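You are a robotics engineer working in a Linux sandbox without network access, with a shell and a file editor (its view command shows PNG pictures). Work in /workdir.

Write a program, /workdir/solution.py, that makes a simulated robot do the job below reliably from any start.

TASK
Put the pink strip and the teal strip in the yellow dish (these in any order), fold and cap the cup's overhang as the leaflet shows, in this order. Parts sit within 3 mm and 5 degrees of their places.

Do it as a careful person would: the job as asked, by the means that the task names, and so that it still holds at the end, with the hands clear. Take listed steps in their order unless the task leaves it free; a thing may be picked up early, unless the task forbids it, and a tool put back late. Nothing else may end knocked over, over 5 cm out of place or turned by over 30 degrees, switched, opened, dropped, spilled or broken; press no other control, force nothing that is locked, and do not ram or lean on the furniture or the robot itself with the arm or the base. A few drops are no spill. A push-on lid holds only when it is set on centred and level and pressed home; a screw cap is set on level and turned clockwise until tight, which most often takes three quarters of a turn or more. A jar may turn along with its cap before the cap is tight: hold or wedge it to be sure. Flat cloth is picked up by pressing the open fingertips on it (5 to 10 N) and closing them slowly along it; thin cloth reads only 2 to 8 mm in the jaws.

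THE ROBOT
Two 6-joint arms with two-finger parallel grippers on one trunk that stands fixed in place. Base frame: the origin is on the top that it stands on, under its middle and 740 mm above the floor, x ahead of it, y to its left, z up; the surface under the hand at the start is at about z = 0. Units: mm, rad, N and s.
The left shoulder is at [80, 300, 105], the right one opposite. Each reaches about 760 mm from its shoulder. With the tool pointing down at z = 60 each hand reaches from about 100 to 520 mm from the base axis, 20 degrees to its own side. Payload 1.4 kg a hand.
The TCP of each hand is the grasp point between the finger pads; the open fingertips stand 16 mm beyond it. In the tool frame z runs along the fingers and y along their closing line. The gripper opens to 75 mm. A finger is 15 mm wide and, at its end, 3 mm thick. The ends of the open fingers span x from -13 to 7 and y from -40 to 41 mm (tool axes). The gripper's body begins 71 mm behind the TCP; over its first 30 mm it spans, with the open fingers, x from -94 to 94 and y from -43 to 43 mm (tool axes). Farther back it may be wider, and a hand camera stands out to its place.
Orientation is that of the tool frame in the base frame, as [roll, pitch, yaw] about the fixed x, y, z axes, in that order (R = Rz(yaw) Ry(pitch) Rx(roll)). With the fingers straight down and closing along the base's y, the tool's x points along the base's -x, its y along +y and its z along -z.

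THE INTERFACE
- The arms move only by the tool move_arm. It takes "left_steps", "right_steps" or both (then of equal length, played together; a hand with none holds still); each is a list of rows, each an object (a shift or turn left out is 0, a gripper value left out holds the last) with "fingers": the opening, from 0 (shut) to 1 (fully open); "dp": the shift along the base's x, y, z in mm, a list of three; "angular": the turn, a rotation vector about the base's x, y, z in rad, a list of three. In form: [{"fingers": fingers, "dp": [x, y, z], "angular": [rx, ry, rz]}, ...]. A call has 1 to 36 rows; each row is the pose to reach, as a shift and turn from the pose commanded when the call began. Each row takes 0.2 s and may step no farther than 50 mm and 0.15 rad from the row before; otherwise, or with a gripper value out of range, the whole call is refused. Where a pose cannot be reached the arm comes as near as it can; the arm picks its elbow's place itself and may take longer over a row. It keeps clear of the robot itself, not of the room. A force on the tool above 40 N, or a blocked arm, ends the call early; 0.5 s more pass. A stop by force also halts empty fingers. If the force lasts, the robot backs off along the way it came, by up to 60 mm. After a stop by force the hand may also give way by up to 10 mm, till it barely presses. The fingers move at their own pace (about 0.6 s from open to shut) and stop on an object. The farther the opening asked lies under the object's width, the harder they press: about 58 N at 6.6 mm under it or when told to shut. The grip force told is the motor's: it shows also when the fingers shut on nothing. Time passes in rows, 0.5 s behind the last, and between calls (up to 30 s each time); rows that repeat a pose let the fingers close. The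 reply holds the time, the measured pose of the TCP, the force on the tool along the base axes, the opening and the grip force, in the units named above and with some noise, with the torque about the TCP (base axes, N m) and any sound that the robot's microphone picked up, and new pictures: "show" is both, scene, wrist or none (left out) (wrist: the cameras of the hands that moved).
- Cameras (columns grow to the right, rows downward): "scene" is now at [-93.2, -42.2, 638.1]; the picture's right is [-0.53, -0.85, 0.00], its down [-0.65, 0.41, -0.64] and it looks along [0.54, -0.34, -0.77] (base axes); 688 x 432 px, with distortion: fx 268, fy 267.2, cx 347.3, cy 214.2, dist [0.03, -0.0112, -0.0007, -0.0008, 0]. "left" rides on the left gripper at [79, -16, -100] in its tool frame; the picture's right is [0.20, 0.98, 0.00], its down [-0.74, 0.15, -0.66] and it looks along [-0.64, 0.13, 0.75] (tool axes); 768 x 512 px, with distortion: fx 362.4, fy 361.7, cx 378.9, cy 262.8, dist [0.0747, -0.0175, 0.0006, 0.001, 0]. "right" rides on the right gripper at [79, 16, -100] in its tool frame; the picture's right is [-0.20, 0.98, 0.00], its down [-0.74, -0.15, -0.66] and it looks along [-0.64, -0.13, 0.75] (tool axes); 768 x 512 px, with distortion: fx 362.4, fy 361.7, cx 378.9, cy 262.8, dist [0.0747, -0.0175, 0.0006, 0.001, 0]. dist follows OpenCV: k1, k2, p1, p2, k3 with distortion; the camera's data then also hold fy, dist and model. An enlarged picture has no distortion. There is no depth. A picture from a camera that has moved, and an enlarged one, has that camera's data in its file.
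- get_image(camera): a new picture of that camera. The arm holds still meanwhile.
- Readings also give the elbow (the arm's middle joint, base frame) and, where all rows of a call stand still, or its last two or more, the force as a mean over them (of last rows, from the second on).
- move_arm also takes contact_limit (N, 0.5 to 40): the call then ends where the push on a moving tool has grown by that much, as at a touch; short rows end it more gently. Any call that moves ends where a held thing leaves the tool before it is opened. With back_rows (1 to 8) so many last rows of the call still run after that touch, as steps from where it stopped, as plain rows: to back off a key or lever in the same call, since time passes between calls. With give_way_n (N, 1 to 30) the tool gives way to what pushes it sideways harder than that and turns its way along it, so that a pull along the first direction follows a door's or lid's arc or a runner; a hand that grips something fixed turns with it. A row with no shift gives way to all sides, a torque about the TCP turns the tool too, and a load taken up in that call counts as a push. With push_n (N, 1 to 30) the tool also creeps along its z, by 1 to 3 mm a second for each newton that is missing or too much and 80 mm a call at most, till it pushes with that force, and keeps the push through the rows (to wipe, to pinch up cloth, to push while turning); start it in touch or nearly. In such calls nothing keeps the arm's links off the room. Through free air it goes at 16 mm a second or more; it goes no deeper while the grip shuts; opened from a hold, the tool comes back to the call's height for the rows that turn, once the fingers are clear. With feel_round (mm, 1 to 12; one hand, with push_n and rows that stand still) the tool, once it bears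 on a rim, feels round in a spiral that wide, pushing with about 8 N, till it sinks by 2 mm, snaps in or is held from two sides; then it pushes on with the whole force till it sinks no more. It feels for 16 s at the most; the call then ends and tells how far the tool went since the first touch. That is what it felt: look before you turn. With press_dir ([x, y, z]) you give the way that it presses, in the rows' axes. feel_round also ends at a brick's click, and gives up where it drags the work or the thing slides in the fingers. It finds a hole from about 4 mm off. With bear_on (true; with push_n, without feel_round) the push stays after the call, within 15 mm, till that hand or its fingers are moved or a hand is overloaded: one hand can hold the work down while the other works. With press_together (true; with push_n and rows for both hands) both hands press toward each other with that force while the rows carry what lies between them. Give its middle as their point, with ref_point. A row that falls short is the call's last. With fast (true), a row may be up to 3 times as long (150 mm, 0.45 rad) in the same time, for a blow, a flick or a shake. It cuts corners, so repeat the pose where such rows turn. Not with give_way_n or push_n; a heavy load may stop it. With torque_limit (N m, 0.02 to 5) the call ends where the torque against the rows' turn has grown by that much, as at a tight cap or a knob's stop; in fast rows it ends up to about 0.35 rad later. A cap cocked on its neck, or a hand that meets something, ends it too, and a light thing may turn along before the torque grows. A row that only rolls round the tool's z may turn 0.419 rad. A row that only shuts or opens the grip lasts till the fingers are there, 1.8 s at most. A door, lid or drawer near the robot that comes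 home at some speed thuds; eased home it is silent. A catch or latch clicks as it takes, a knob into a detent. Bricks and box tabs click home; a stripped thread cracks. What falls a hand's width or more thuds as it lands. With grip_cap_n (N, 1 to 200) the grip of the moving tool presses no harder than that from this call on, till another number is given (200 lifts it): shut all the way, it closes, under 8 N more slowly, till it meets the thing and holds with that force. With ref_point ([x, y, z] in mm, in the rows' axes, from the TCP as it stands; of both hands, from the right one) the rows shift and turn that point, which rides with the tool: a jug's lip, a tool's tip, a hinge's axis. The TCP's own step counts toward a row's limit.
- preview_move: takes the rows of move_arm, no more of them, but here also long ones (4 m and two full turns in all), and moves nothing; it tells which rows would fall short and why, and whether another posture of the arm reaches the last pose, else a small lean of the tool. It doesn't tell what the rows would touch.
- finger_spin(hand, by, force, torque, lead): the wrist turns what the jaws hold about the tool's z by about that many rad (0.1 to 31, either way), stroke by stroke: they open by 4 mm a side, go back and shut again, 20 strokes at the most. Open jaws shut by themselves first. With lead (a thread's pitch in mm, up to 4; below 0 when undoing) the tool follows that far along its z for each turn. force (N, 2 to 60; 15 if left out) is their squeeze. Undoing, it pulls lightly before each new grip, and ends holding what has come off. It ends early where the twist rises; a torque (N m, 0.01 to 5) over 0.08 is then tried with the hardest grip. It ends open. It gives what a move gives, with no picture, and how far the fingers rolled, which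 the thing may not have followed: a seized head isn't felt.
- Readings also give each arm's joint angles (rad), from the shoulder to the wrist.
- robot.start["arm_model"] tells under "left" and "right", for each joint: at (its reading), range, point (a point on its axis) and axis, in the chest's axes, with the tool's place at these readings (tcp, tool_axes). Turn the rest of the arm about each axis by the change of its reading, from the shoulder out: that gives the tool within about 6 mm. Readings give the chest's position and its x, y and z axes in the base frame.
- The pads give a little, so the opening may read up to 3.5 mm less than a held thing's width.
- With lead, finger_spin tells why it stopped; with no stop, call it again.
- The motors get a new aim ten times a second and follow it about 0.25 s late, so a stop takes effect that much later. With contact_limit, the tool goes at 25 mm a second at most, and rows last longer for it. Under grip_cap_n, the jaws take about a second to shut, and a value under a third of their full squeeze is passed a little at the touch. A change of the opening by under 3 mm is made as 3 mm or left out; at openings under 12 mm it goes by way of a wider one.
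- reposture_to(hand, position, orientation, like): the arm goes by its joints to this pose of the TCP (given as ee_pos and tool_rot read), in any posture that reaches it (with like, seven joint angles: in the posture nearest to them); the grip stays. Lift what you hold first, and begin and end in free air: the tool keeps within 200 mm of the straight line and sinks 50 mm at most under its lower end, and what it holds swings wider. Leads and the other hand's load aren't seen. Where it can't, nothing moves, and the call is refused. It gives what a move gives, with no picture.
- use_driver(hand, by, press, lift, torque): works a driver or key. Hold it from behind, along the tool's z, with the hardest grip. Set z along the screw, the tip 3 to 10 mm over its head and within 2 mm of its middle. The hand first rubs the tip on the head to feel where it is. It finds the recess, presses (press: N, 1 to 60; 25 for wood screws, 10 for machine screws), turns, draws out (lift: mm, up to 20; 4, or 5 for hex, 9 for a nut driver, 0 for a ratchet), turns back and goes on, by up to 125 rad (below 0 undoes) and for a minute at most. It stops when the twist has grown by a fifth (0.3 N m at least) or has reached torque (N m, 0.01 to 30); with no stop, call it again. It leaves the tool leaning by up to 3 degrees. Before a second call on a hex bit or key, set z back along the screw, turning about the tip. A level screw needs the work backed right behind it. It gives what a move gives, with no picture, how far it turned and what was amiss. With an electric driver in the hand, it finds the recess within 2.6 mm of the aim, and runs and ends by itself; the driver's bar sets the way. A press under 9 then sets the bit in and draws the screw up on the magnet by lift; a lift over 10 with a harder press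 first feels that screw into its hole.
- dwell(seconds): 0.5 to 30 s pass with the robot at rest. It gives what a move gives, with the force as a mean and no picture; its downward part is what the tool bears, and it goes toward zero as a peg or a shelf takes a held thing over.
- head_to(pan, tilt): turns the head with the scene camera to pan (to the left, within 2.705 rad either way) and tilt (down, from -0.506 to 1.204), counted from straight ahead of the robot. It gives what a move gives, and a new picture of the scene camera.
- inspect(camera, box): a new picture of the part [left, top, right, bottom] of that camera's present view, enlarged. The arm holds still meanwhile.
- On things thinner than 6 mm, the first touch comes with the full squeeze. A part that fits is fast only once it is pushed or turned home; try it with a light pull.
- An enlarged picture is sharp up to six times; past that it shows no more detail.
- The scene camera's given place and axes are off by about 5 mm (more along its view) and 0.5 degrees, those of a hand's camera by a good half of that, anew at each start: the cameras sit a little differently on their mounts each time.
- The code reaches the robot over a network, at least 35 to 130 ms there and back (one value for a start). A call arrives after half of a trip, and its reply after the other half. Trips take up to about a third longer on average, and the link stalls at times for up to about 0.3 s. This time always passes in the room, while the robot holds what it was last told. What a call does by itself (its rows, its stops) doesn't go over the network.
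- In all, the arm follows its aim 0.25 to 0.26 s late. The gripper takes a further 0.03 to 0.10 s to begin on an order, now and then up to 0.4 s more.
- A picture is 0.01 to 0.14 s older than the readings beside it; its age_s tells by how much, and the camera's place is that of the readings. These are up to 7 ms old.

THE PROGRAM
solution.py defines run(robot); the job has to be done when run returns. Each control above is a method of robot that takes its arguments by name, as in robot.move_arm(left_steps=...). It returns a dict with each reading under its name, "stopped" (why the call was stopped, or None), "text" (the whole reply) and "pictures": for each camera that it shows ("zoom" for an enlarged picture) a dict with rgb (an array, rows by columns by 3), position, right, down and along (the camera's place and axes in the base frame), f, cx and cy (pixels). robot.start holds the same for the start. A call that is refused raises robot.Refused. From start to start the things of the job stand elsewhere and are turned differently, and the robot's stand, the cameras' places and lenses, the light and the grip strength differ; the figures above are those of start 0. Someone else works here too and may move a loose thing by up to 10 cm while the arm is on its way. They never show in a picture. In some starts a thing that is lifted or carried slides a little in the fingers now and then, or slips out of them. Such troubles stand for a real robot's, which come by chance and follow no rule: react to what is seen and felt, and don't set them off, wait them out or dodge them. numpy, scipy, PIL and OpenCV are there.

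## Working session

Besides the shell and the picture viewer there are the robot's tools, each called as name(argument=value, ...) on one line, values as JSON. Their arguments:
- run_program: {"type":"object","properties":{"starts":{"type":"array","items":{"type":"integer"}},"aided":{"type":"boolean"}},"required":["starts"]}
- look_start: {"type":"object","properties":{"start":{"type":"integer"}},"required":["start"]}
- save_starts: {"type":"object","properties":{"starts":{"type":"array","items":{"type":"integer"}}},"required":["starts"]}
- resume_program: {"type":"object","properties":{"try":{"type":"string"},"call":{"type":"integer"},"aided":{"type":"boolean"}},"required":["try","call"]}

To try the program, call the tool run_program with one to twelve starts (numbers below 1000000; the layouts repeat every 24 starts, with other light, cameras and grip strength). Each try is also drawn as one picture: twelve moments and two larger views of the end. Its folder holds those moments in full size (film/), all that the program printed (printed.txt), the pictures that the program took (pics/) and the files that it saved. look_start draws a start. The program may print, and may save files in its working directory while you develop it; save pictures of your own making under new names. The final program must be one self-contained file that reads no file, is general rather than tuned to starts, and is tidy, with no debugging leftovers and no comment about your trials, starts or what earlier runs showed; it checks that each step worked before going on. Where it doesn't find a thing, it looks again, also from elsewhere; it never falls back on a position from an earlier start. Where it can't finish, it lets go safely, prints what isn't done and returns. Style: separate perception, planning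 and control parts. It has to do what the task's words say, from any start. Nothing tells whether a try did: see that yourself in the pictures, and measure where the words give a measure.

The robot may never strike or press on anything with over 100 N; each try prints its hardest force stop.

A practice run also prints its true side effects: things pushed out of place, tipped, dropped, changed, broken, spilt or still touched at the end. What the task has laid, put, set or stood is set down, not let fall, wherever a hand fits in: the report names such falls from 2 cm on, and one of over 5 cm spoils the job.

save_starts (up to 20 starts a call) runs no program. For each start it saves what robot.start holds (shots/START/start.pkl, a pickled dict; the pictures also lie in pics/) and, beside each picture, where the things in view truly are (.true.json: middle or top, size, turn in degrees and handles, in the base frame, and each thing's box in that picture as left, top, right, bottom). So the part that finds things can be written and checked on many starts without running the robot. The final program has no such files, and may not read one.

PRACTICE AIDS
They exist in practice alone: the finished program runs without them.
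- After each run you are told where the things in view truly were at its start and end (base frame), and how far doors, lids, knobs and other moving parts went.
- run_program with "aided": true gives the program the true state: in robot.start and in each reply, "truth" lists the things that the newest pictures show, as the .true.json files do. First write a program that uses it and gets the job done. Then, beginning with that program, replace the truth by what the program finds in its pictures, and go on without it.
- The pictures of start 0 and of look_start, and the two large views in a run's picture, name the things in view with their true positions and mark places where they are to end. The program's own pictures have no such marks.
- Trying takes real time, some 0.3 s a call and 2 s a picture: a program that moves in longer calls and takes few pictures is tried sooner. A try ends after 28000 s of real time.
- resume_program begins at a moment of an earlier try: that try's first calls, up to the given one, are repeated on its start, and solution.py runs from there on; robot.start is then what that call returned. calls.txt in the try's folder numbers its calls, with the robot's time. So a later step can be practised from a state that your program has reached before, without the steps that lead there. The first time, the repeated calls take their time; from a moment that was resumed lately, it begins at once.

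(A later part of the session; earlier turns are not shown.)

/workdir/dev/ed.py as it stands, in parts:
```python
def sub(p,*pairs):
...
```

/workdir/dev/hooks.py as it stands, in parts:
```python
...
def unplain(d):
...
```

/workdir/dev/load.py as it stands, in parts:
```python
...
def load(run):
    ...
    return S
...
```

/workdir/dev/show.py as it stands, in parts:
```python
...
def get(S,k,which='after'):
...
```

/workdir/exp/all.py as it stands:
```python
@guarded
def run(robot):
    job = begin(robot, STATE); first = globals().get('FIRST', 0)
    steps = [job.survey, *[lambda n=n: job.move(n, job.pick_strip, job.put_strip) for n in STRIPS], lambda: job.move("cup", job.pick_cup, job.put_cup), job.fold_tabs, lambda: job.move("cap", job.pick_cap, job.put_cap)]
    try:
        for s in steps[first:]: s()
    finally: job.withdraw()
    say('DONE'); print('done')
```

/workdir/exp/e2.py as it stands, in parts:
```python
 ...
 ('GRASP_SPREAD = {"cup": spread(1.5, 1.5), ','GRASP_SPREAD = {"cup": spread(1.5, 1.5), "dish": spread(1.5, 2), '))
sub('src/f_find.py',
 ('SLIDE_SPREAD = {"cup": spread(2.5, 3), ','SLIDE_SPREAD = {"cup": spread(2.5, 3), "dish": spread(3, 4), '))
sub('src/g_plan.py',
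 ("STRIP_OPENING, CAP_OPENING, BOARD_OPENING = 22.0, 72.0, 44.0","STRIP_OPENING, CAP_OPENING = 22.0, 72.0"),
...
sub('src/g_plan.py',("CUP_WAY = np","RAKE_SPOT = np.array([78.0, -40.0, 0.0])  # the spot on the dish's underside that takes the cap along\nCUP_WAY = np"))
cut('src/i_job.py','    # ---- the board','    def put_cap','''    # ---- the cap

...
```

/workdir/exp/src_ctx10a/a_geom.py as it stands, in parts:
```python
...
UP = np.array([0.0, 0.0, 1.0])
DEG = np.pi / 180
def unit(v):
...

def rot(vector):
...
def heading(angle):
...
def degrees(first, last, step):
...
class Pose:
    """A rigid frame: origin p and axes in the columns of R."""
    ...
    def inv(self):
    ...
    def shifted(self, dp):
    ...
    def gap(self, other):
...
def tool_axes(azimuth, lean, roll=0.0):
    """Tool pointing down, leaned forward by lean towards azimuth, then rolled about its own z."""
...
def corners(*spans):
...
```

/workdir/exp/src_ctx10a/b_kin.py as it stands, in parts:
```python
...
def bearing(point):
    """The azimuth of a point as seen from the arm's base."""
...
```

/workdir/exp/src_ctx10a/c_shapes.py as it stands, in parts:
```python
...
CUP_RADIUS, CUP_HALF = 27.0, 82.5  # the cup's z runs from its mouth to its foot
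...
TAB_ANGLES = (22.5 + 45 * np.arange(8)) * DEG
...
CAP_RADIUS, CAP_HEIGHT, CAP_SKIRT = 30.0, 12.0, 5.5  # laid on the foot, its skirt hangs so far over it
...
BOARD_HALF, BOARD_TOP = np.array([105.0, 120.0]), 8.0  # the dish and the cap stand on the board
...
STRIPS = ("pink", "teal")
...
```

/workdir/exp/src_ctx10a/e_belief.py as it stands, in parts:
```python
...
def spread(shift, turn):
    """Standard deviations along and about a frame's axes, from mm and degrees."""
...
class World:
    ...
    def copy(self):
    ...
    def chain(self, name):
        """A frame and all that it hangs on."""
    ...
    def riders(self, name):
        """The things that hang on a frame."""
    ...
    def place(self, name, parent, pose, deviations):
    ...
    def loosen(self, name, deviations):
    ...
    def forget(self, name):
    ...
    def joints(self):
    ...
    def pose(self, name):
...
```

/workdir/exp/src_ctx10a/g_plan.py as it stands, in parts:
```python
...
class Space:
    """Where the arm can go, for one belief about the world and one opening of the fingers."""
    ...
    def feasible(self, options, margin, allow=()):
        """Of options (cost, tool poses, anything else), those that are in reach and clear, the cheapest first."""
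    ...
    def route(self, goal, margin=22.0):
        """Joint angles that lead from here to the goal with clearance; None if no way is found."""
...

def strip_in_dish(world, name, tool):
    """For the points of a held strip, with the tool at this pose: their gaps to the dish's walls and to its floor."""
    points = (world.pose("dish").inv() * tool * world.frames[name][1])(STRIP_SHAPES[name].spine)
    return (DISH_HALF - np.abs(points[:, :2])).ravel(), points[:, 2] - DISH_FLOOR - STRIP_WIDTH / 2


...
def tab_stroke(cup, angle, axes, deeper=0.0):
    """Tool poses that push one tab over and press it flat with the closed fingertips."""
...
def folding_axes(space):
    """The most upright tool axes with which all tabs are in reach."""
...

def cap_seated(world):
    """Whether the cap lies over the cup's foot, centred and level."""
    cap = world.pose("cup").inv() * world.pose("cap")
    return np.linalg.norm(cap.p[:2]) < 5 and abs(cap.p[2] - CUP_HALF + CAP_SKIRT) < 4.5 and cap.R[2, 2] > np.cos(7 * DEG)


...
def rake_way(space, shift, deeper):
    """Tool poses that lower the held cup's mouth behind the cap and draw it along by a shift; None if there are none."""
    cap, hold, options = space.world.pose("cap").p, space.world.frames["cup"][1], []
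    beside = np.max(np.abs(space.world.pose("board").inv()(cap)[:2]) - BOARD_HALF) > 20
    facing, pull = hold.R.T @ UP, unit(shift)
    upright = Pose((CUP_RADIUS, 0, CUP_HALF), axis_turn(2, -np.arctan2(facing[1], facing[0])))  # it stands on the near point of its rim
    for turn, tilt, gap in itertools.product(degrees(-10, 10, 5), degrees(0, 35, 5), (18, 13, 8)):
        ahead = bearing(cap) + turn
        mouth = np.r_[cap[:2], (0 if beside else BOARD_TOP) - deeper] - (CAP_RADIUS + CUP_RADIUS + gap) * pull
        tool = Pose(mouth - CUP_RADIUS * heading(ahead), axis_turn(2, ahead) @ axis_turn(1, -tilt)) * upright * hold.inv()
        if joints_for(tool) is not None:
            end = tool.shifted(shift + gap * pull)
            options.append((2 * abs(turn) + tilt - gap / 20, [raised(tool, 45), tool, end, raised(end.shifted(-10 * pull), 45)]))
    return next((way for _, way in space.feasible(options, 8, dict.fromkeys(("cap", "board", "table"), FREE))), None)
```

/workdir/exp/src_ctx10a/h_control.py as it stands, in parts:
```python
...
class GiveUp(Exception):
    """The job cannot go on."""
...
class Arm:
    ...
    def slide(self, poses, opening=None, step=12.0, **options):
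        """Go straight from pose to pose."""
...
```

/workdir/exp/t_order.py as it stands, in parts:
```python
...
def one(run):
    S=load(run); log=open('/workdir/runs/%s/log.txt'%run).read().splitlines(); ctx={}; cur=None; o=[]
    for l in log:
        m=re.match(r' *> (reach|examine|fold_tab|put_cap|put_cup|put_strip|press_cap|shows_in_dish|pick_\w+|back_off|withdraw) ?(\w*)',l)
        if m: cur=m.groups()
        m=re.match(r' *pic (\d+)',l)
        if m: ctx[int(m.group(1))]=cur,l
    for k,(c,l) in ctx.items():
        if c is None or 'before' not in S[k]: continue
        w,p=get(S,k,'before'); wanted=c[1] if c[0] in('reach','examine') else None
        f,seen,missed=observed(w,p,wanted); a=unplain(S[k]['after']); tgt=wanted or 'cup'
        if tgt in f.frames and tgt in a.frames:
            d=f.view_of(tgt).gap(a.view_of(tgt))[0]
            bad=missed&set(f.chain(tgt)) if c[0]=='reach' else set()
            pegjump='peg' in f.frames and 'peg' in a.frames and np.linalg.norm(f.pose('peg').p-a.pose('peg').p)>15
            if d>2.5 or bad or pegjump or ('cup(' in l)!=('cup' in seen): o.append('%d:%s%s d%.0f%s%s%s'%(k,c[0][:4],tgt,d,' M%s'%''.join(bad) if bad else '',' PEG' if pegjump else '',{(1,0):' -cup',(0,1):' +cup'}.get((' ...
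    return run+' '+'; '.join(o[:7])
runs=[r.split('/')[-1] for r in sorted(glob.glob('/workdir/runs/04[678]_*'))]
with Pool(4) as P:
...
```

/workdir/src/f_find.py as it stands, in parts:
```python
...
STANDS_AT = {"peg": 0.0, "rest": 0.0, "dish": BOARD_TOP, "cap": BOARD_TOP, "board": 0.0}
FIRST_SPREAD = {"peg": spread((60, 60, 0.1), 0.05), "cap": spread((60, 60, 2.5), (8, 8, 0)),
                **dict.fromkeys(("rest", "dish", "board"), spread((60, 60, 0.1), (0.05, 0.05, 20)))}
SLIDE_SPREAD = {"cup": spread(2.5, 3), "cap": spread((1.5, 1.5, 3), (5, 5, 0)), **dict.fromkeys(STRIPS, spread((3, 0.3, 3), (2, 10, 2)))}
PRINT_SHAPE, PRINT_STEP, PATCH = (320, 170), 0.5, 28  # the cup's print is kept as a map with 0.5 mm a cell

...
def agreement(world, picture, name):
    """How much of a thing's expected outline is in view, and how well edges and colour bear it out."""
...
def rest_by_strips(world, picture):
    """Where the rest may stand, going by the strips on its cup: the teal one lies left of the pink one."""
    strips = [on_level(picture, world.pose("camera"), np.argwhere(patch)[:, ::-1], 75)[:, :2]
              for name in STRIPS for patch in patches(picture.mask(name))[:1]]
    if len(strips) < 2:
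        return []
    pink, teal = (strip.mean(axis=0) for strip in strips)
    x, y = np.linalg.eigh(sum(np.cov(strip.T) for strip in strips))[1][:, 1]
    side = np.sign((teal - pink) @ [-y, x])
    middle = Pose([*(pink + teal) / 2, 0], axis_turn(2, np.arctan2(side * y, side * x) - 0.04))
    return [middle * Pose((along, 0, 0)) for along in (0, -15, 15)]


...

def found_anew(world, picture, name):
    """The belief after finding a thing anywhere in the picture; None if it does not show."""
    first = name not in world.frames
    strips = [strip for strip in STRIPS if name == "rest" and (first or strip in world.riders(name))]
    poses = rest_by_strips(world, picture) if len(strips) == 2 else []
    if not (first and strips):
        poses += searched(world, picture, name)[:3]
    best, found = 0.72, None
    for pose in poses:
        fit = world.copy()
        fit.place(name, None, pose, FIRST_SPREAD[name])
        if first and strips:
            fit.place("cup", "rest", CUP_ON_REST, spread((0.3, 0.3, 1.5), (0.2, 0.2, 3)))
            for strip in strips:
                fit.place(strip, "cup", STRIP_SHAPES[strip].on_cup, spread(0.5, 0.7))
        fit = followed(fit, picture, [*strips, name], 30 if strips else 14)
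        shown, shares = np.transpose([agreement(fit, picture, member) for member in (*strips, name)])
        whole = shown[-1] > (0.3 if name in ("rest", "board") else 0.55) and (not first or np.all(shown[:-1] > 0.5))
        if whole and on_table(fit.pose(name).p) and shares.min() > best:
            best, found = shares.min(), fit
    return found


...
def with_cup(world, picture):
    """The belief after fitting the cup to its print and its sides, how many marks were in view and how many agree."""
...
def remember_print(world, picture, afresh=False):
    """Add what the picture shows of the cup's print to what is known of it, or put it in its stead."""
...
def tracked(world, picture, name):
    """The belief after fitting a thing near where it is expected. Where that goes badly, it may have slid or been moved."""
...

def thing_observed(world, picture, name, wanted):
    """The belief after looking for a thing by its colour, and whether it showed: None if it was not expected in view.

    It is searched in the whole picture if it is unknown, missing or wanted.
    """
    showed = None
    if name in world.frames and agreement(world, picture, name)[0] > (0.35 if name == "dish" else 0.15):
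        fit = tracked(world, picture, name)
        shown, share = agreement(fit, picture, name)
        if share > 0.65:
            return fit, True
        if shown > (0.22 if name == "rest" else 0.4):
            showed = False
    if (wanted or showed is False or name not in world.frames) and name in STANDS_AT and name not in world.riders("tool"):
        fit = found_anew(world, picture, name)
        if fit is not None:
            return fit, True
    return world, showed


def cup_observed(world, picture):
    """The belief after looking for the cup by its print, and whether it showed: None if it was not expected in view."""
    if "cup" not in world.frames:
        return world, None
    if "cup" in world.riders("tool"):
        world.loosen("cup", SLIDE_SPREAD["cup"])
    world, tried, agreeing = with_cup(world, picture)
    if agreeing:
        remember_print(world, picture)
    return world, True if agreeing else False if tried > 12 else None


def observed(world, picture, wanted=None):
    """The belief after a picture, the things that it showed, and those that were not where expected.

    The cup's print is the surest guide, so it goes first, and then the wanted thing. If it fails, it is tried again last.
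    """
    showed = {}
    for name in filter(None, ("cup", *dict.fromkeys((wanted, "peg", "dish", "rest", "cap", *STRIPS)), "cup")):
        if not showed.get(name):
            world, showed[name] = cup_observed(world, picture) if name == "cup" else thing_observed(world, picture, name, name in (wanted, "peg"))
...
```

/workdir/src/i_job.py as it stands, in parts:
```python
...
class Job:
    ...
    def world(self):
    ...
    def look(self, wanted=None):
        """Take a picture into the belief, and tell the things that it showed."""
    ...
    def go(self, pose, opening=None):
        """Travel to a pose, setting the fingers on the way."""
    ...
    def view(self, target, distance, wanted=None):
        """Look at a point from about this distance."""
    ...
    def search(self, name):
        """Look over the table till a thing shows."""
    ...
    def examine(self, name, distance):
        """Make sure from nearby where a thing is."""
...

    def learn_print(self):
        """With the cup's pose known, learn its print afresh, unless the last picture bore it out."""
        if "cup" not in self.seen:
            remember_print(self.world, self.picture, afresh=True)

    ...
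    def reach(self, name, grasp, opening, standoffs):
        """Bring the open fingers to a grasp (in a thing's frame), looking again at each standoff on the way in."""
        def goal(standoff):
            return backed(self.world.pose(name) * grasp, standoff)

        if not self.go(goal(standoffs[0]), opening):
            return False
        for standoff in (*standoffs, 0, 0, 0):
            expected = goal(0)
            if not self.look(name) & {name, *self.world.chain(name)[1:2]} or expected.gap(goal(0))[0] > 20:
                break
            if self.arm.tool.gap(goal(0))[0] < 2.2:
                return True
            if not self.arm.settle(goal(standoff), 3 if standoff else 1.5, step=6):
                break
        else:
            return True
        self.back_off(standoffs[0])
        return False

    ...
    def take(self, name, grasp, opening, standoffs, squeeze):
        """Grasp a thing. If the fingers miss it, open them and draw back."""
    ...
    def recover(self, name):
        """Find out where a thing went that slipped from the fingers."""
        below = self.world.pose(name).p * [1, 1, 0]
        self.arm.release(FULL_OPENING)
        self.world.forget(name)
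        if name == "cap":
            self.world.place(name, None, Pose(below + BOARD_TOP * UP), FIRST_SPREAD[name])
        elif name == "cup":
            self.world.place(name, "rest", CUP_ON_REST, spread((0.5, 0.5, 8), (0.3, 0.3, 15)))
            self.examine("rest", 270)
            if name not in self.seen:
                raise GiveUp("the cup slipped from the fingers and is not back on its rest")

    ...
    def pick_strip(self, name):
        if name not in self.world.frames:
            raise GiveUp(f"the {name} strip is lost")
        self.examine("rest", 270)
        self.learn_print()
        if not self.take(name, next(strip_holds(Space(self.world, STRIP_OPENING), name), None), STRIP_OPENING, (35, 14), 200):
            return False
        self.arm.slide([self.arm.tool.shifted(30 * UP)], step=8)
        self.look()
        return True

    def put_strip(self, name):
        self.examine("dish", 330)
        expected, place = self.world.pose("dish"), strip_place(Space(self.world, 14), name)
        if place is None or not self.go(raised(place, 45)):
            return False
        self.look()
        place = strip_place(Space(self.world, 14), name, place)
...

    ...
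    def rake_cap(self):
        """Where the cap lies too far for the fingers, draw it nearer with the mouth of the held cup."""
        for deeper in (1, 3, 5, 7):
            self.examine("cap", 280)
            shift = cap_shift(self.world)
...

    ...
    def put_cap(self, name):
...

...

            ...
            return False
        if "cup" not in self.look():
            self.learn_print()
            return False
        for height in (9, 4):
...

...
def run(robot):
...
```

View /workdir/view/s.png

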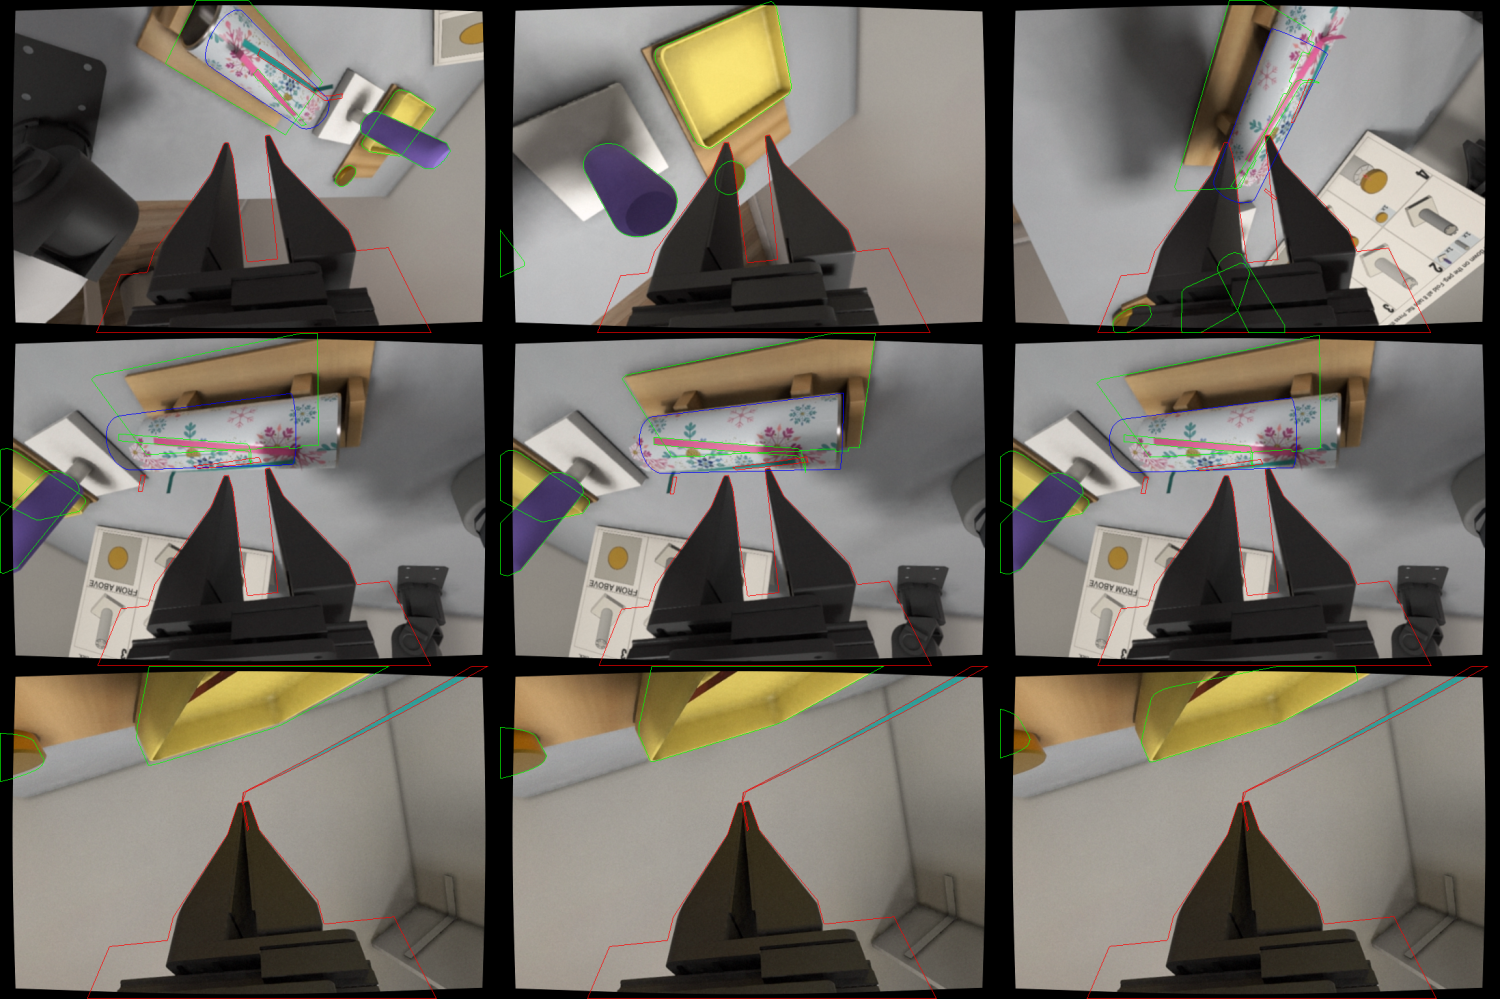

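```bash
cd /workdir && export PYTHONPATH=$PYTHONPATH:dev && cat > exp/t_rest.py <<'EOF'
from st import *
import re
from multiprocessing import Pool
def one(run):
    S=load(run); o=[]
    log=open('/workdir/runs/%s/log.txt'%run).read()
    k1=int(re.findall(r'pic (\d+)',log[:log.index('> put_strip')])[-1])
    ref=unplain(S[k1]['after']).pose('rest'); first=True
    kt=int(re.findall(r'pic (\d+)',log[:log.index('> take pink')])[-1])
    for k in range(kt+1):
        if 'after' not in S[k]: continue
        w,p=get(S,k)
        if 'rest' not in w.frames: continue
        if not(first or k==kt): continue
        first=False
        e=(ref.inv()*w.pose('rest')).p
        o.append('%d: e%+.0f '%(k,e[0])+' '.join('%.2f/%.2f'%agreement(w,p,n) for n in ('rest','pink','teal')))
    return run[9:]+' '+' | '.join(o)
runs=[r.split('/')[-1] for r in sorted(glob.glob('/workdir/runs/04[678]_*'))]
with Pool(2) as P:
    for r in P.imap(one,runs): print(r[:200])
EOF
time OMP_NUM_THREADS=1 python exp/t_rest.py; sed -n '/^REST\|^def rest_\|^PIECES/,+3p' src/c_shapes.py | cut -c1-200 | head -20
```

```text
104 2: e+3 0.88/0.95 0.99/0.99 0.99/1.00 | 5: e-0 0.63/0.90 0.32/1.00 0.75/1.00
105 3: e+3 0.56/1.00 0.88/0.95 0.97/1.00 | 5: e+1 0.60/0.94 0.81/0.98 0.38/0.50
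107 2: e+8 0.73/1.00 0.98/0.98 1.00/1.00 | 4: e+2 0.55/0.97 0.74/0.95 0.34/0.70
108 2: e+3 0.50/1.00 0.85/0.99 0.92/1.00 | 4: e+1 0.57/0.88 0.70/0.94 0.36/0.69
109 2: e-4 0.40/1.00 0.64/0.98 0.63/1.00 | 4: e-0 0.58/0.97 0.72/0.97 0.33/0.78
111 2: e+1 0.43/1.00 0.80/0.97 0.77/1.00 | 5: e+0 0.60/0.93 0.69/0.97 0.34/0.75
113 5: e+30 0.36/0.74 0.51/0.98 0.53/0.88 | 12: e-3 0.45/0.89 0.80/0.43 0.43/0.62
114 2: e-6 0.55/0.99 0.72/1.00 0.85/1.00 | 4: e-1 0.64/0.90 0.80/0.98 0.40/0.50
115 2: e+3 0.50/1.00 0.94/0.97 0.98/1.00 | 4: e+0 0.64/0.92 0.79/0.97 0.41/0.84
99 2: e-1 0.42/1.00 0.51/1.00 0.62/1.00 | 4: e-3 0.60/0.94 0.79/0.98 0.33/0.86
120 2: e+0 0.42/1.00 0.57/0.99 0.72/1.00 | 5: e+1 0.63/0.90 0.79/0.98 0.36/0.85
121 2: e+4 0.40/1.00 0.97/0.99 1.00/1.00 | 4: e+3 0.58/0.94 0.66/0.99 0.51/0.57
122 2: e+1 0.43/1.00 0.77/0.98 0.82/1.00 | 5: e-1 0.60/0.93 0.63/0.98 0.31/0.00
124 2: e-1 0.57/1.00 0.97/0.98 0.99/1.00 | 4: e-0 0.60/0.94 0.83/0.98 0.36/0.68
125 2: e+2 0.77/1.00 0.90/0.99 0.95/1.00 | 4: e+3 0.60/0.93 0.78/0.96 0.46/0.47
126 2: e+31 0.40/0.72 0.65/0.97 0.56/0.86 | 5: e+36 0.45/0.81 0.68/0.74 0.31/0.36
127 2: e-1 0.58/1.00 0.92/0.99 0.97/1.00 | 5: e-1 0.60/0.93 0.60/1.00 0.34/0.57
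132 2: e+1 0.54/1.00 0.78/0.97 0.85/0.83 | 5: e+3 0.32/0.93 0.83/0.98 0.40/0.58
137 5: e+31 0.36/0.73 0.51/0.99 0.54/0.89 | 6: e-1 0.45/0.87 0.90/0.48 0.44/1.00
138 2: e-8 0.54/1.00 0.68/1.00 0.81/1.00 | 4: e-2 0.64/0.90 0.78/0.97 0.39/0.22
10 3: e+2 0.41/1.00 0.79/0.95 0.92/1.00 | 5: e+2 0.60/0.93 0.75/0.96 0.36/0.40
12 2: e+1 0.54/1.00 0.78/0.96 0.86/0.93 | 5: e+4 0.33/0.92 0.84/0.98 0.42/0.80
14 2: e+29 0.39/0.81 0.55/0.98 0.71/0.95 | 4: e-0 0.49/0.88 0.77/0.92 0.29/1.00
16 2: e-5 0.46/1.00 0.67/0.98 0.77/1.00 | 4: e-1 0.64/0.96 0.77/0.97 0.41/0.70
21 2: e-0 0.43/1.00 0.83/0.97 0.75/1.00 | 4: e+0 0.51/0.86 0.66/0.94 0.36/0.73
22 2: e-0 0.40/1.00 0.54/0.99 0.70/1.00 | 4: e+0 0.61/0.89 0.73/0.96 0.35/0.73
23 2: e+3 0.36/1.00 0.63/0.97 0.69/1.00 | 4: e+1 0.64/0.91 0.81/0.98 0.40/0.45
4 2: e+4 0.57/1.00 0.97/0.98 0.99/1.00 | 4: e+3 0.60/0.95 0.82/0.98 0.37/0.63
PIECES = {
    "rest": [corners((-109.8, 109.8), (-49.9, 49.9), (0, 7.9)), corners((-97, -87), (-22, 22), (8, 45))]
            + [vee_half(x, side) for x in (-50, 50) for side in (-1, 1)],
    "board": [corners(*np.outer(BOARD_HALF, (-1, 1)), (0, BOARD_TOP))],
real	0m7.156s
user	0m11.325s
sys	0m1.991s
```

```bash
cd /workdir && python - <<'EOF'
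import glob,re
for f in sorted(glob.glob('runs/04[678]_*/log.txt')):
    t=open(f).read()
    if '> fold_tabs' not in t: continue
    t=t[t.index('> fold_tabs'):]; o=''
    for l in t.splitlines():
        m=re.match(r' *> (pick_cap|put_cap|press_cap|withdraw)',l)
        if m: o+=' '+m.group(1)[:2]+':'
        if re.match(r' *pic',l): o+='c' if 'cup(' in l else 'M' if re.search("MISSED.*cup",l) else '.'
    print(f[9:-8],o,end='   |   ')
EOF
echo; sed -n '/^def solids_of/,/^$/p;/^class Solid/,/^def cyl/p' src/*.py | cut -c1-190 | head -50; grep -n '"peg":' src/c_shapes.py | cut -c1-200
```

```text
start104 c..cc.cc pi:...... pu:cc pr:. pi:.ccccc pu:cc pr:c.   |   start105 c..cc.cc pi:...... pu:cc pr:c pi:.ccccc pu:cc pr:c.   |   start107 c..cc.cc. pi:...... pu:cc pr:cc   |   start108 ........ pi:.. pi:...... pu:. pu:. pu:. pu:. pu:. pu:. pu:. pu:. pu:. pu:. pu:.   |   start109 c..cc.cc pi:...... pu:cc pr:.c   |   start111 c..cc.cc pi:...... pu:cc pr:cc   |   start113 c..cc.cc. pi:.... pi:.... pi:.... pi:.... pi:.... pi:.... pi:.... pi:.... pi:.... pi:.... pi:.... pi:....   |   start114 ........ pi:...... pu:. pu:. pu:. pu:. pu:. pu:. pu:. pu:. pu:. pu:. pu:. pu:.   |   start115 c..cc.cc pi:....... pu:cc pr:cc   |   start99 c..cc.cc pi:...... pu:cc pr:c.   |   start120 c..cc.cc pi:...... pu:ccc pr:c wi:.   |   start121 c..cc.cc pi:...... pu:ccc pr:c wi:.   |   start122 c..cc.cc pi:...... pu:ccc pr:c wi:.   |   start124 M..MM.MMMMM.MMMM.M wi:.   |   start125 c..cc.cc.. pi:...... pu:ccc pr:. wi:.   |   start126 c..cc.cc pi:...... pu:ccc pr:c pi:.ccccc pu:ccc pr:c wi:.   |   start127 c..cc.cc pi:...... pu:ccc pr:c wi:.   |   start132 M..cc.cc. pi:....... pu:ccc pr:c wi:.   |   start137 c..cc.ccc. pi:...... pu:ccc pr:c wi:.   |   start10 c..cc.cc pi:...... pu:ccc pr:c wi:.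   |   start12 c..cc.cc pi:...... pu:ccc pr:c wi:.   |   start16 c..cc.cc pi:...... pu:ccc pr:c wi:.   |   start21 c..cc.cc pi:....... pu:ccc pr:. wi:.   |   start23 cc.cc.cc pi:...... pu:ccc pr:c wi:.   |   start4 c..cc.cc pi:...... pu:ccc pr:c wi:.   |   
class Solid:
    """A box, or a cylinder about z, between the corners low and high of a frame."""

    def __init__(self, pose, low, high, rounded=False):
        self.inverse = (pose * Pose(np.add(low, high) / 2)).inv()
        self.half = np.subtract(high, low) / 2
        self.rounded = rounded

    def distance(self, points):
        local = np.abs(self.inverse(points))
        over = local - self.half
        if self.rounded:
            over = np.c_[np.hypot(local[:, 0], local[:, 1]) - self.half[0], over[:, 2]]
        return np.linalg.norm(np.maximum(over, 0), axis=1) + np.minimum(over.max(axis=1), 0)


def cylinder(pose, radius, bottom, top):
def solids_of(name, pose):
    """What the arm has to keep clear of, for a thing at this pose."""
    if name == "rest":
        return [Solid(pose, (-110, -50, 0), (110, 50, 8)), Solid(pose, (-97, -22, 0), (-87, 22, 45)),
                Solid(pose, (-56, -30, 0), (-44, 30, 33)), Solid(pose, (44, -30, 0), (56, 30, 33))]
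    if name == "cup":
        return [cylinder(pose, CUP_RADIUS, -CUP_HALF, CUP_HALF + TAB_LENGTH)]
    if name == "peg":
        return [cylinder(pose, 82, 0, 18), cylinder(pose, 22, 0, PEG_TOP)]
    if name == "dish":
        x, y = DISH_HALF
        return [Solid(pose, low + (0,), high + (DISH_RIM,)) for low, high in (
            ((-x, -y), (8 - x, y)), ((x - 8, -y), (x, y)), ((-x, -y), (x, 8 - y)), ((-x, y - 8), (x, y)))]
    if name == "board":
        return [Solid(pose, (*-BOARD_HALF, 0), (*BOARD_HALF, BOARD_TOP))]
    if name == "cap":
        return [cylinder(pose, CAP_RADIUS, 0, CAP_HEIGHT)]
    spine = STRIP_SHAPES[name].spine
    return [Solid(pose, (-3, -1, 0), (3, 1, TAIL_LENGTH)),
            cylinder(pose * Pose(spine[2], turn_onto(UP, spine[-1] - spine[2])), 3, 0, 122)]

57:    "peg": [np.vstack([ring(18, 54.2), ring(22.1, 59.3), ring(22.1, 172.4), ring(16.2, PEG_TOP)])],
75:    if name == "peg":
```

```bash
cd /workdir && export PYTHONPATH=$PYTHONPATH:dev && python - <<'EOF'
from ed import *
sub('src/f_find.py',('for along in (0, -15, 15)]','for along in (0, -15, 15, -30, 30, -45)]'))
s=open('src/f_find.py').read(); i=s.index('def thing_observed(')
s=s[:i]+'''def thing_observed(world, picture, name, wanted):
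    """The belief after looking for a thing by its colour, and whether it showed: None if it was not expected in view.

    It is searched in the whole picture if it is unknown or missing, or if it is wanted and fits poorly.
    """
    fit, showed, share = world, None, 0
    if name in world.frames and agreement(world, picture, name)[0] > (0.35 if name == "dish" else 0.15):
        near = tracked(world, picture, name)
        shown, share = agreement(near, picture, name)
        if share > 0.65:
            fit, showed = near, True
        elif shown > (0.22 if name == "rest" else 0.4):
            showed = False
    poor = share <= (0.85 if name == "rest" else 0.65)
    if (wanted and poor or showed is False or name not in world.frames) and name in STANDS_AT and name not in world.riders("tool"):
        anew = found_anew(world, picture, name, max(0.72, share))
        if anew is not None:
            return anew, True
    return fit, showed


def cup_observed(world, picture, wanted):
    """The belief after looking for the cup by its print, and whether it showed: None if it was not expected in view.

    Where it is wanted and missing from its peg's place, it is tried wherever the two may have been moved.
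    """
    if "cup" not in world.frames:
        return world, None
    if "cup" in world.riders("tool"):
        world.loosen("cup", SLIDE_SPREAD["cup"])
    fit, tried, agreeing = with_cup(world, picture)
    if wanted and not agreeing and "cup" in world.riders("peg"):
        for shift in corners(np.arange(-100, 101, 25), np.arange(-100, 101, 25), (0,)):
            moved = world.copy()
            moved.place("peg", None, world.pose("peg").shifted(shift), spread((12, 12, 0.1), (0.05, 0.05, 10)))
            moved, _, count = with_cup(moved, picture)
            if count > max(agreeing, 9):
                fit, agreeing = moved, count
    if agreeing:
        remember_print(fit, picture)
    return fit, True if agreeing else False if tried > 12 else None


def observed(world, picture, wanted=None):
    """The belief after a picture, the things that it showed, and those that were not where expected.

    The cup's print is the surest guide, so it goes first, and once more at the end if it fails. The wanted thing
    is next, and the peg is always wanted, as it stands tall in the arm's way.
    """
    showed = {}
    for name in (*dict.fromkeys(("cup", wanted or "cup", "peg", "dish", "rest", "cap", *STRIPS)), "cup"):
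        if name == "cup" and not showed.get(name):
            world, showed[name] = cup_observed(world, picture, name == wanted and name in showed)
        elif name != "cup":
            world, showed[name] = thing_observed(world, picture, name, name in (wanted, "peg"))
    return world, {name for name in showed if showed[name]}, {name for name in showed if showed[name] is False}
'''
open('src/f_find.py','w').write(s)
sub('src/f_find.py',('''def found_anew(world, picture, name):
    """The belief after finding a thing anywhere in the picture; None if it does not show."""''','''def found_anew(world, picture, name, best):
    """The belief after finding a thing anywhere in the picture; None unless its agreement beats the best so far."""'''),
('    best, found = 0.72, None\n','    found = None\n'))
sub('src/g_plan.py',('''def strip_in_dish(''','''def overhead(world):
    """A pose straight over the tool with the hand and its load above the peg, wherever it may stand; None if there is none."""
    blind, tool = world.copy(), world.pose("tool")
    blind.forget("peg")
    side = heading(bearing(tool.p) - np.pi / 2)
    options = [(height / 100 + dip, [Pose(tool.p + height * UP, rot(dip * side) @ tool.R)])
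               for height, dip in itertools.product(range(0, 300, 20), degrees(0, 60, 15))]
    return next((pose for _, (pose,) in Space(blind, world.opening).feasible(options, 25)), None)


def strip_in_dish('''),
('''def cap_seated(''','''def cup_views(space):
    """Poses, higher than the cup on its peg, from which the camera sees its side."""
    foot = space.world.pose("cup")(CUP_HALF * UP)
    options = [(order, [Pose(foot + 55 * UP - back * heading(bearing(foot)), tool_axes(bearing(foot), lean))])
               for order, back in enumerate((70, 130, 10)) for lean in degrees(45, 55, 10)]
    return (pose for _, (pose,) in space.feasible(options, 8))


def cap_seated('''),
('''    beside = np.max(np.abs(space.world.pose("board").inv()(cap)[:2]) - BOARD_HALF) > 20
    facing, pull = hold.R.T @ UP, unit(shift)
''','''    facing, pull = hold.R.T @ UP, unit(shift)
    beside, behind = (np.abs(space.world.pose("board").inv()([cap, cap - (CAP_RADIUS + 18) * pull])[:, :2]) - BOARD_HALF).max(axis=1)
    level = 0 if beside > 20 else BOARD_TOP + 4 * (behind > -6)  # coming from outside, the rim must not catch the board's edge
'''),('(0 if beside else BOARD_TOP) - deeper','level - deeper'))
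sub('src/i_job.py',('''    def learn_print(self):''','''    def check_peg(self):
        """Before crossing the table, rise above the peg and find it afresh: it may have been moved into the arm's way."""
        above = overhead(self.world)
        if above is not None and self.go(above):
            self.world.forget("peg")
        self.search("peg")

    def check_cup(self):
        """Make sure where the cup stands on its peg."""
        if not any(self.go(pose) and "cup" in self.look("cup") for pose in cup_views(Space(self.world, self.world.opening))):
            raise GiveUp("the cup is not to be seen on its peg")

    def learn_print(self):'''),
('''            if not self.look(name) & {name, *self.world.chain(name)[1:2]} or expected.gap(goal(0))[0] > 20:
''','''            guides = set(self.world.chain(name)[:2])
            if not self.look(name) & guides or self.missed & guides or expected.gap(goal(0))[0] > 20:
'''),
('''        self.examine("rest", 270)
        self.learn_print()
        if not self.take(name, next(strip_holds''','''        self.check_peg()
        self.examine("rest", 270)
        self.learn_print()
        if not self.take(name, next(strip_holds'''),
('''        self.examine("dish", 330)
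''','''        self.check_peg()
        self.examine("dish", 330)
'''),
('''"board")
        self.examine("rest", 270)''','''"board")
        self.check_peg()
        self.examine("rest", 270)'''),
('''        for deeper in (1, 3, 5, 7):
''','''        self.check_peg()
        for deeper in (1, 3, 5, 7):
'''),
('''        self.look()
        self.arm.slide(tab_stroke(self.world.pose("cup"), angle, axes, deeper), step=4)
''','''        self.look()
        if "cup" in self.missed:
            self.check_cup()
            return False
        self.arm.slide(tab_stroke(self.world.pose("cup"), angle, axes, deeper), step=4)
'''),
('''        if "cup" not in self.look():
            self.learn_print()
            return False''','''        if "cup" not in self.look():
            self.check_cup()
            return False'''))
EOF
sed -n '/def fold_tab(/,/not all tabs/p' src/i_job.py; grep -n "def tool_axes" -A6 src/*.py | cut -c1-190
```

```text
    def fold_tab(self, angle, axes, deeper):
        """Push a tab over and press it flat. False if it is not heard to click."""
        clicks = self.arm.sounds.count("click")
        self.arm.slide(tab_stroke(self.world.pose("cup"), angle, axes)[:1])
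        self.look()
        if "cup" in self.missed:
            self.check_cup()
            return False
        self.arm.slide(tab_stroke(self.world.pose("cup"), angle, axes, deeper), step=4)
        return self.arm.sounds.count("click") > clicks

    def fold_tabs(self):
        axes = folding_axes(Space(self.world, 0))
        if axes is None or not self.go(tab_stroke(self.world.pose("cup"), 0, axes)[-1].shifted(15 * UP), 0):
            raise GiveUp("the tabs are out of reach")
        self.arm.sounds, standing = [], [*TAB_ANGLES[::2], *TAB_ANGLES[1::2]]
        for deeper in (0, 2, 4):
            standing = [angle for angle in standing if not self.fold_tab(angle, axes, deeper)]
            if self.arm.sounds.count("click") >= len(TAB_ANGLES):
                return
        raise GiveUp("not all tabs are folded")
src/a_geom.py:93:def tool_axes(azimuth, lean, roll=0.0):
src/a_geom.py-94-    """Tool pointing down, leaned forward by lean towards azimuth, then rolled about its own z."""
src/a_geom.py-95-    return axis_turn(2, azimuth) @ axis_turn(1, np.pi - lean) @ axis_turn(2, roll)
src/a_geom.py-96-
src/a_geom.py-97-
src/a_geom.py-98-def ring(radius, z, count=36):
src/a_geom.py-99-    angles = np.arange(count) * 2 * np.pi / count
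```

```bash
cd /workdir && export PYTHONPATH=$PYTHONPATH:dev && python - <<'EOF'
from ed import *
sub('src/i_job.py',('''        axes = folding_axes(Space(self.world, 0))
        if axes is None or not self.go(tab_stroke(self.world.pose("cup"), 0, axes)[-1].shifted(15 * UP), 0):
            raise GiveUp("the tabs are out of reach")
        self.arm.sounds, standing = [], [*TAB_ANGLES[::2], *TAB_ANGLES[1::2]]
        for deeper in (0, 2, 4):
''','''        self.arm.sounds, standing = [], [*TAB_ANGLES[::2], *TAB_ANGLES[1::2]]
        for deeper in (0, 2, 3, 4):
            axes = folding_axes(Space(self.world, 0))
            if axes is None or not self.go(tab_stroke(self.world.pose("cup"), 0, axes)[-1].shifted(15 * UP), 0):
                raise GiveUp("the tabs are out of reach")
'''))
EOF
./build.sh exp/all.py; cat > exp/t_over.py <<'EOF'
from st import *
import time
for f in sorted(glob.glob('/workdir/runs/048_*/state_p*_*.pkl')):
    if 'cap' in f or int(f[:-4].split('_')[-1])>100: continue
    w=unplain(pickle.load(open(f,'rb'))['world']); t=time.time(); a=overhead(w); tool=w.pose('tool')
    r=None
    if a is not None:
        sp=Space(w,w.opening); r=sp.route(sp.joints(a))
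    print(f.split('/')[-2][9:]+f.split('/')[-1][5:-4].replace('_strip','')[:9], None if a is None else '%d/%d'%(a.p[2]-tool.p[2],tool.gap(a)[1]/DEG), r and len(r), end='; ')
EOF
python exp/t_over.py
```

```text
10_pick_cup 80/14 2; 10_pick_pin 20/0 2; 10_pick_tea 80/14 2; 10_put_cup_ 220/59 2; 10_put_pink 120/29 2; 10_put_teal 180/29 2; 12_pick_cup 80/15 2; 12_pick_pin 40/0 2; 12_pick_tea 80/14 2; 12_put_cup_ 260/45 2; 12_put_pink 120/14 2; 12_put_teal 180/29 2; 14_pick_pin 20/0 2; 14_pick_tea 120/14 2; 14_pick_tea 140/14 2; 14_pick_tea 120/14 2; 14_pick_tea 120/14 2; 14_pick_tea 140/15 2; 14_put_pink 120/45 2; 16_pick_cup 120/14 2; 16_pick_pin 20/0 2; 16_pick_tea 100/14 2; 16_put_cup_ 280/59 2; 16_put_pink 120/14 2; 16_put_teal 180/29 2; 21_pick_cup 100/14 2; 21_pick_pin 20/0 2; 21_pick_tea 120/14 2; 21_put_cup_ 200/45 2; 21_put_pink 120/29 2; 21_put_teal 180/29 2; 22_pick_pin 20/0 2; 22_pick_tea 120/15 2; 22_pick_tea 120/29 2; 22_pick_tea 120/29 2; 22_pick_tea 120/29 2; 22_pick_tea 119/30 2; 22_pick_tea 120/29 2; 22_put_pink 120/30 2; 23_pick_cup 120/14 2; 23_pick_pin 20/0 2; 23_pick_tea 120/15 2; 23_put_cup_ 260/44 2; 23_put_pink 120/15 2; 23_put_teal 180/29 2; 4_pick_cup 120/14 2; 4_pick_pin 20/0 2; 4_pick_tea 100/14 2; 4_put_cup_ 260/45 3; 4_put_pink 120/14 2; 4_put_teal 179/29 2; 
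```

```bash
cd /workdir && sed -i 's/range(0, 300, 20), degrees(0, 60, 15)/range(0, 360, 20), degrees(0, 75, 15)/' src/g_plan.py && ./build.sh exp/all.py
```

```text
(no output)
```

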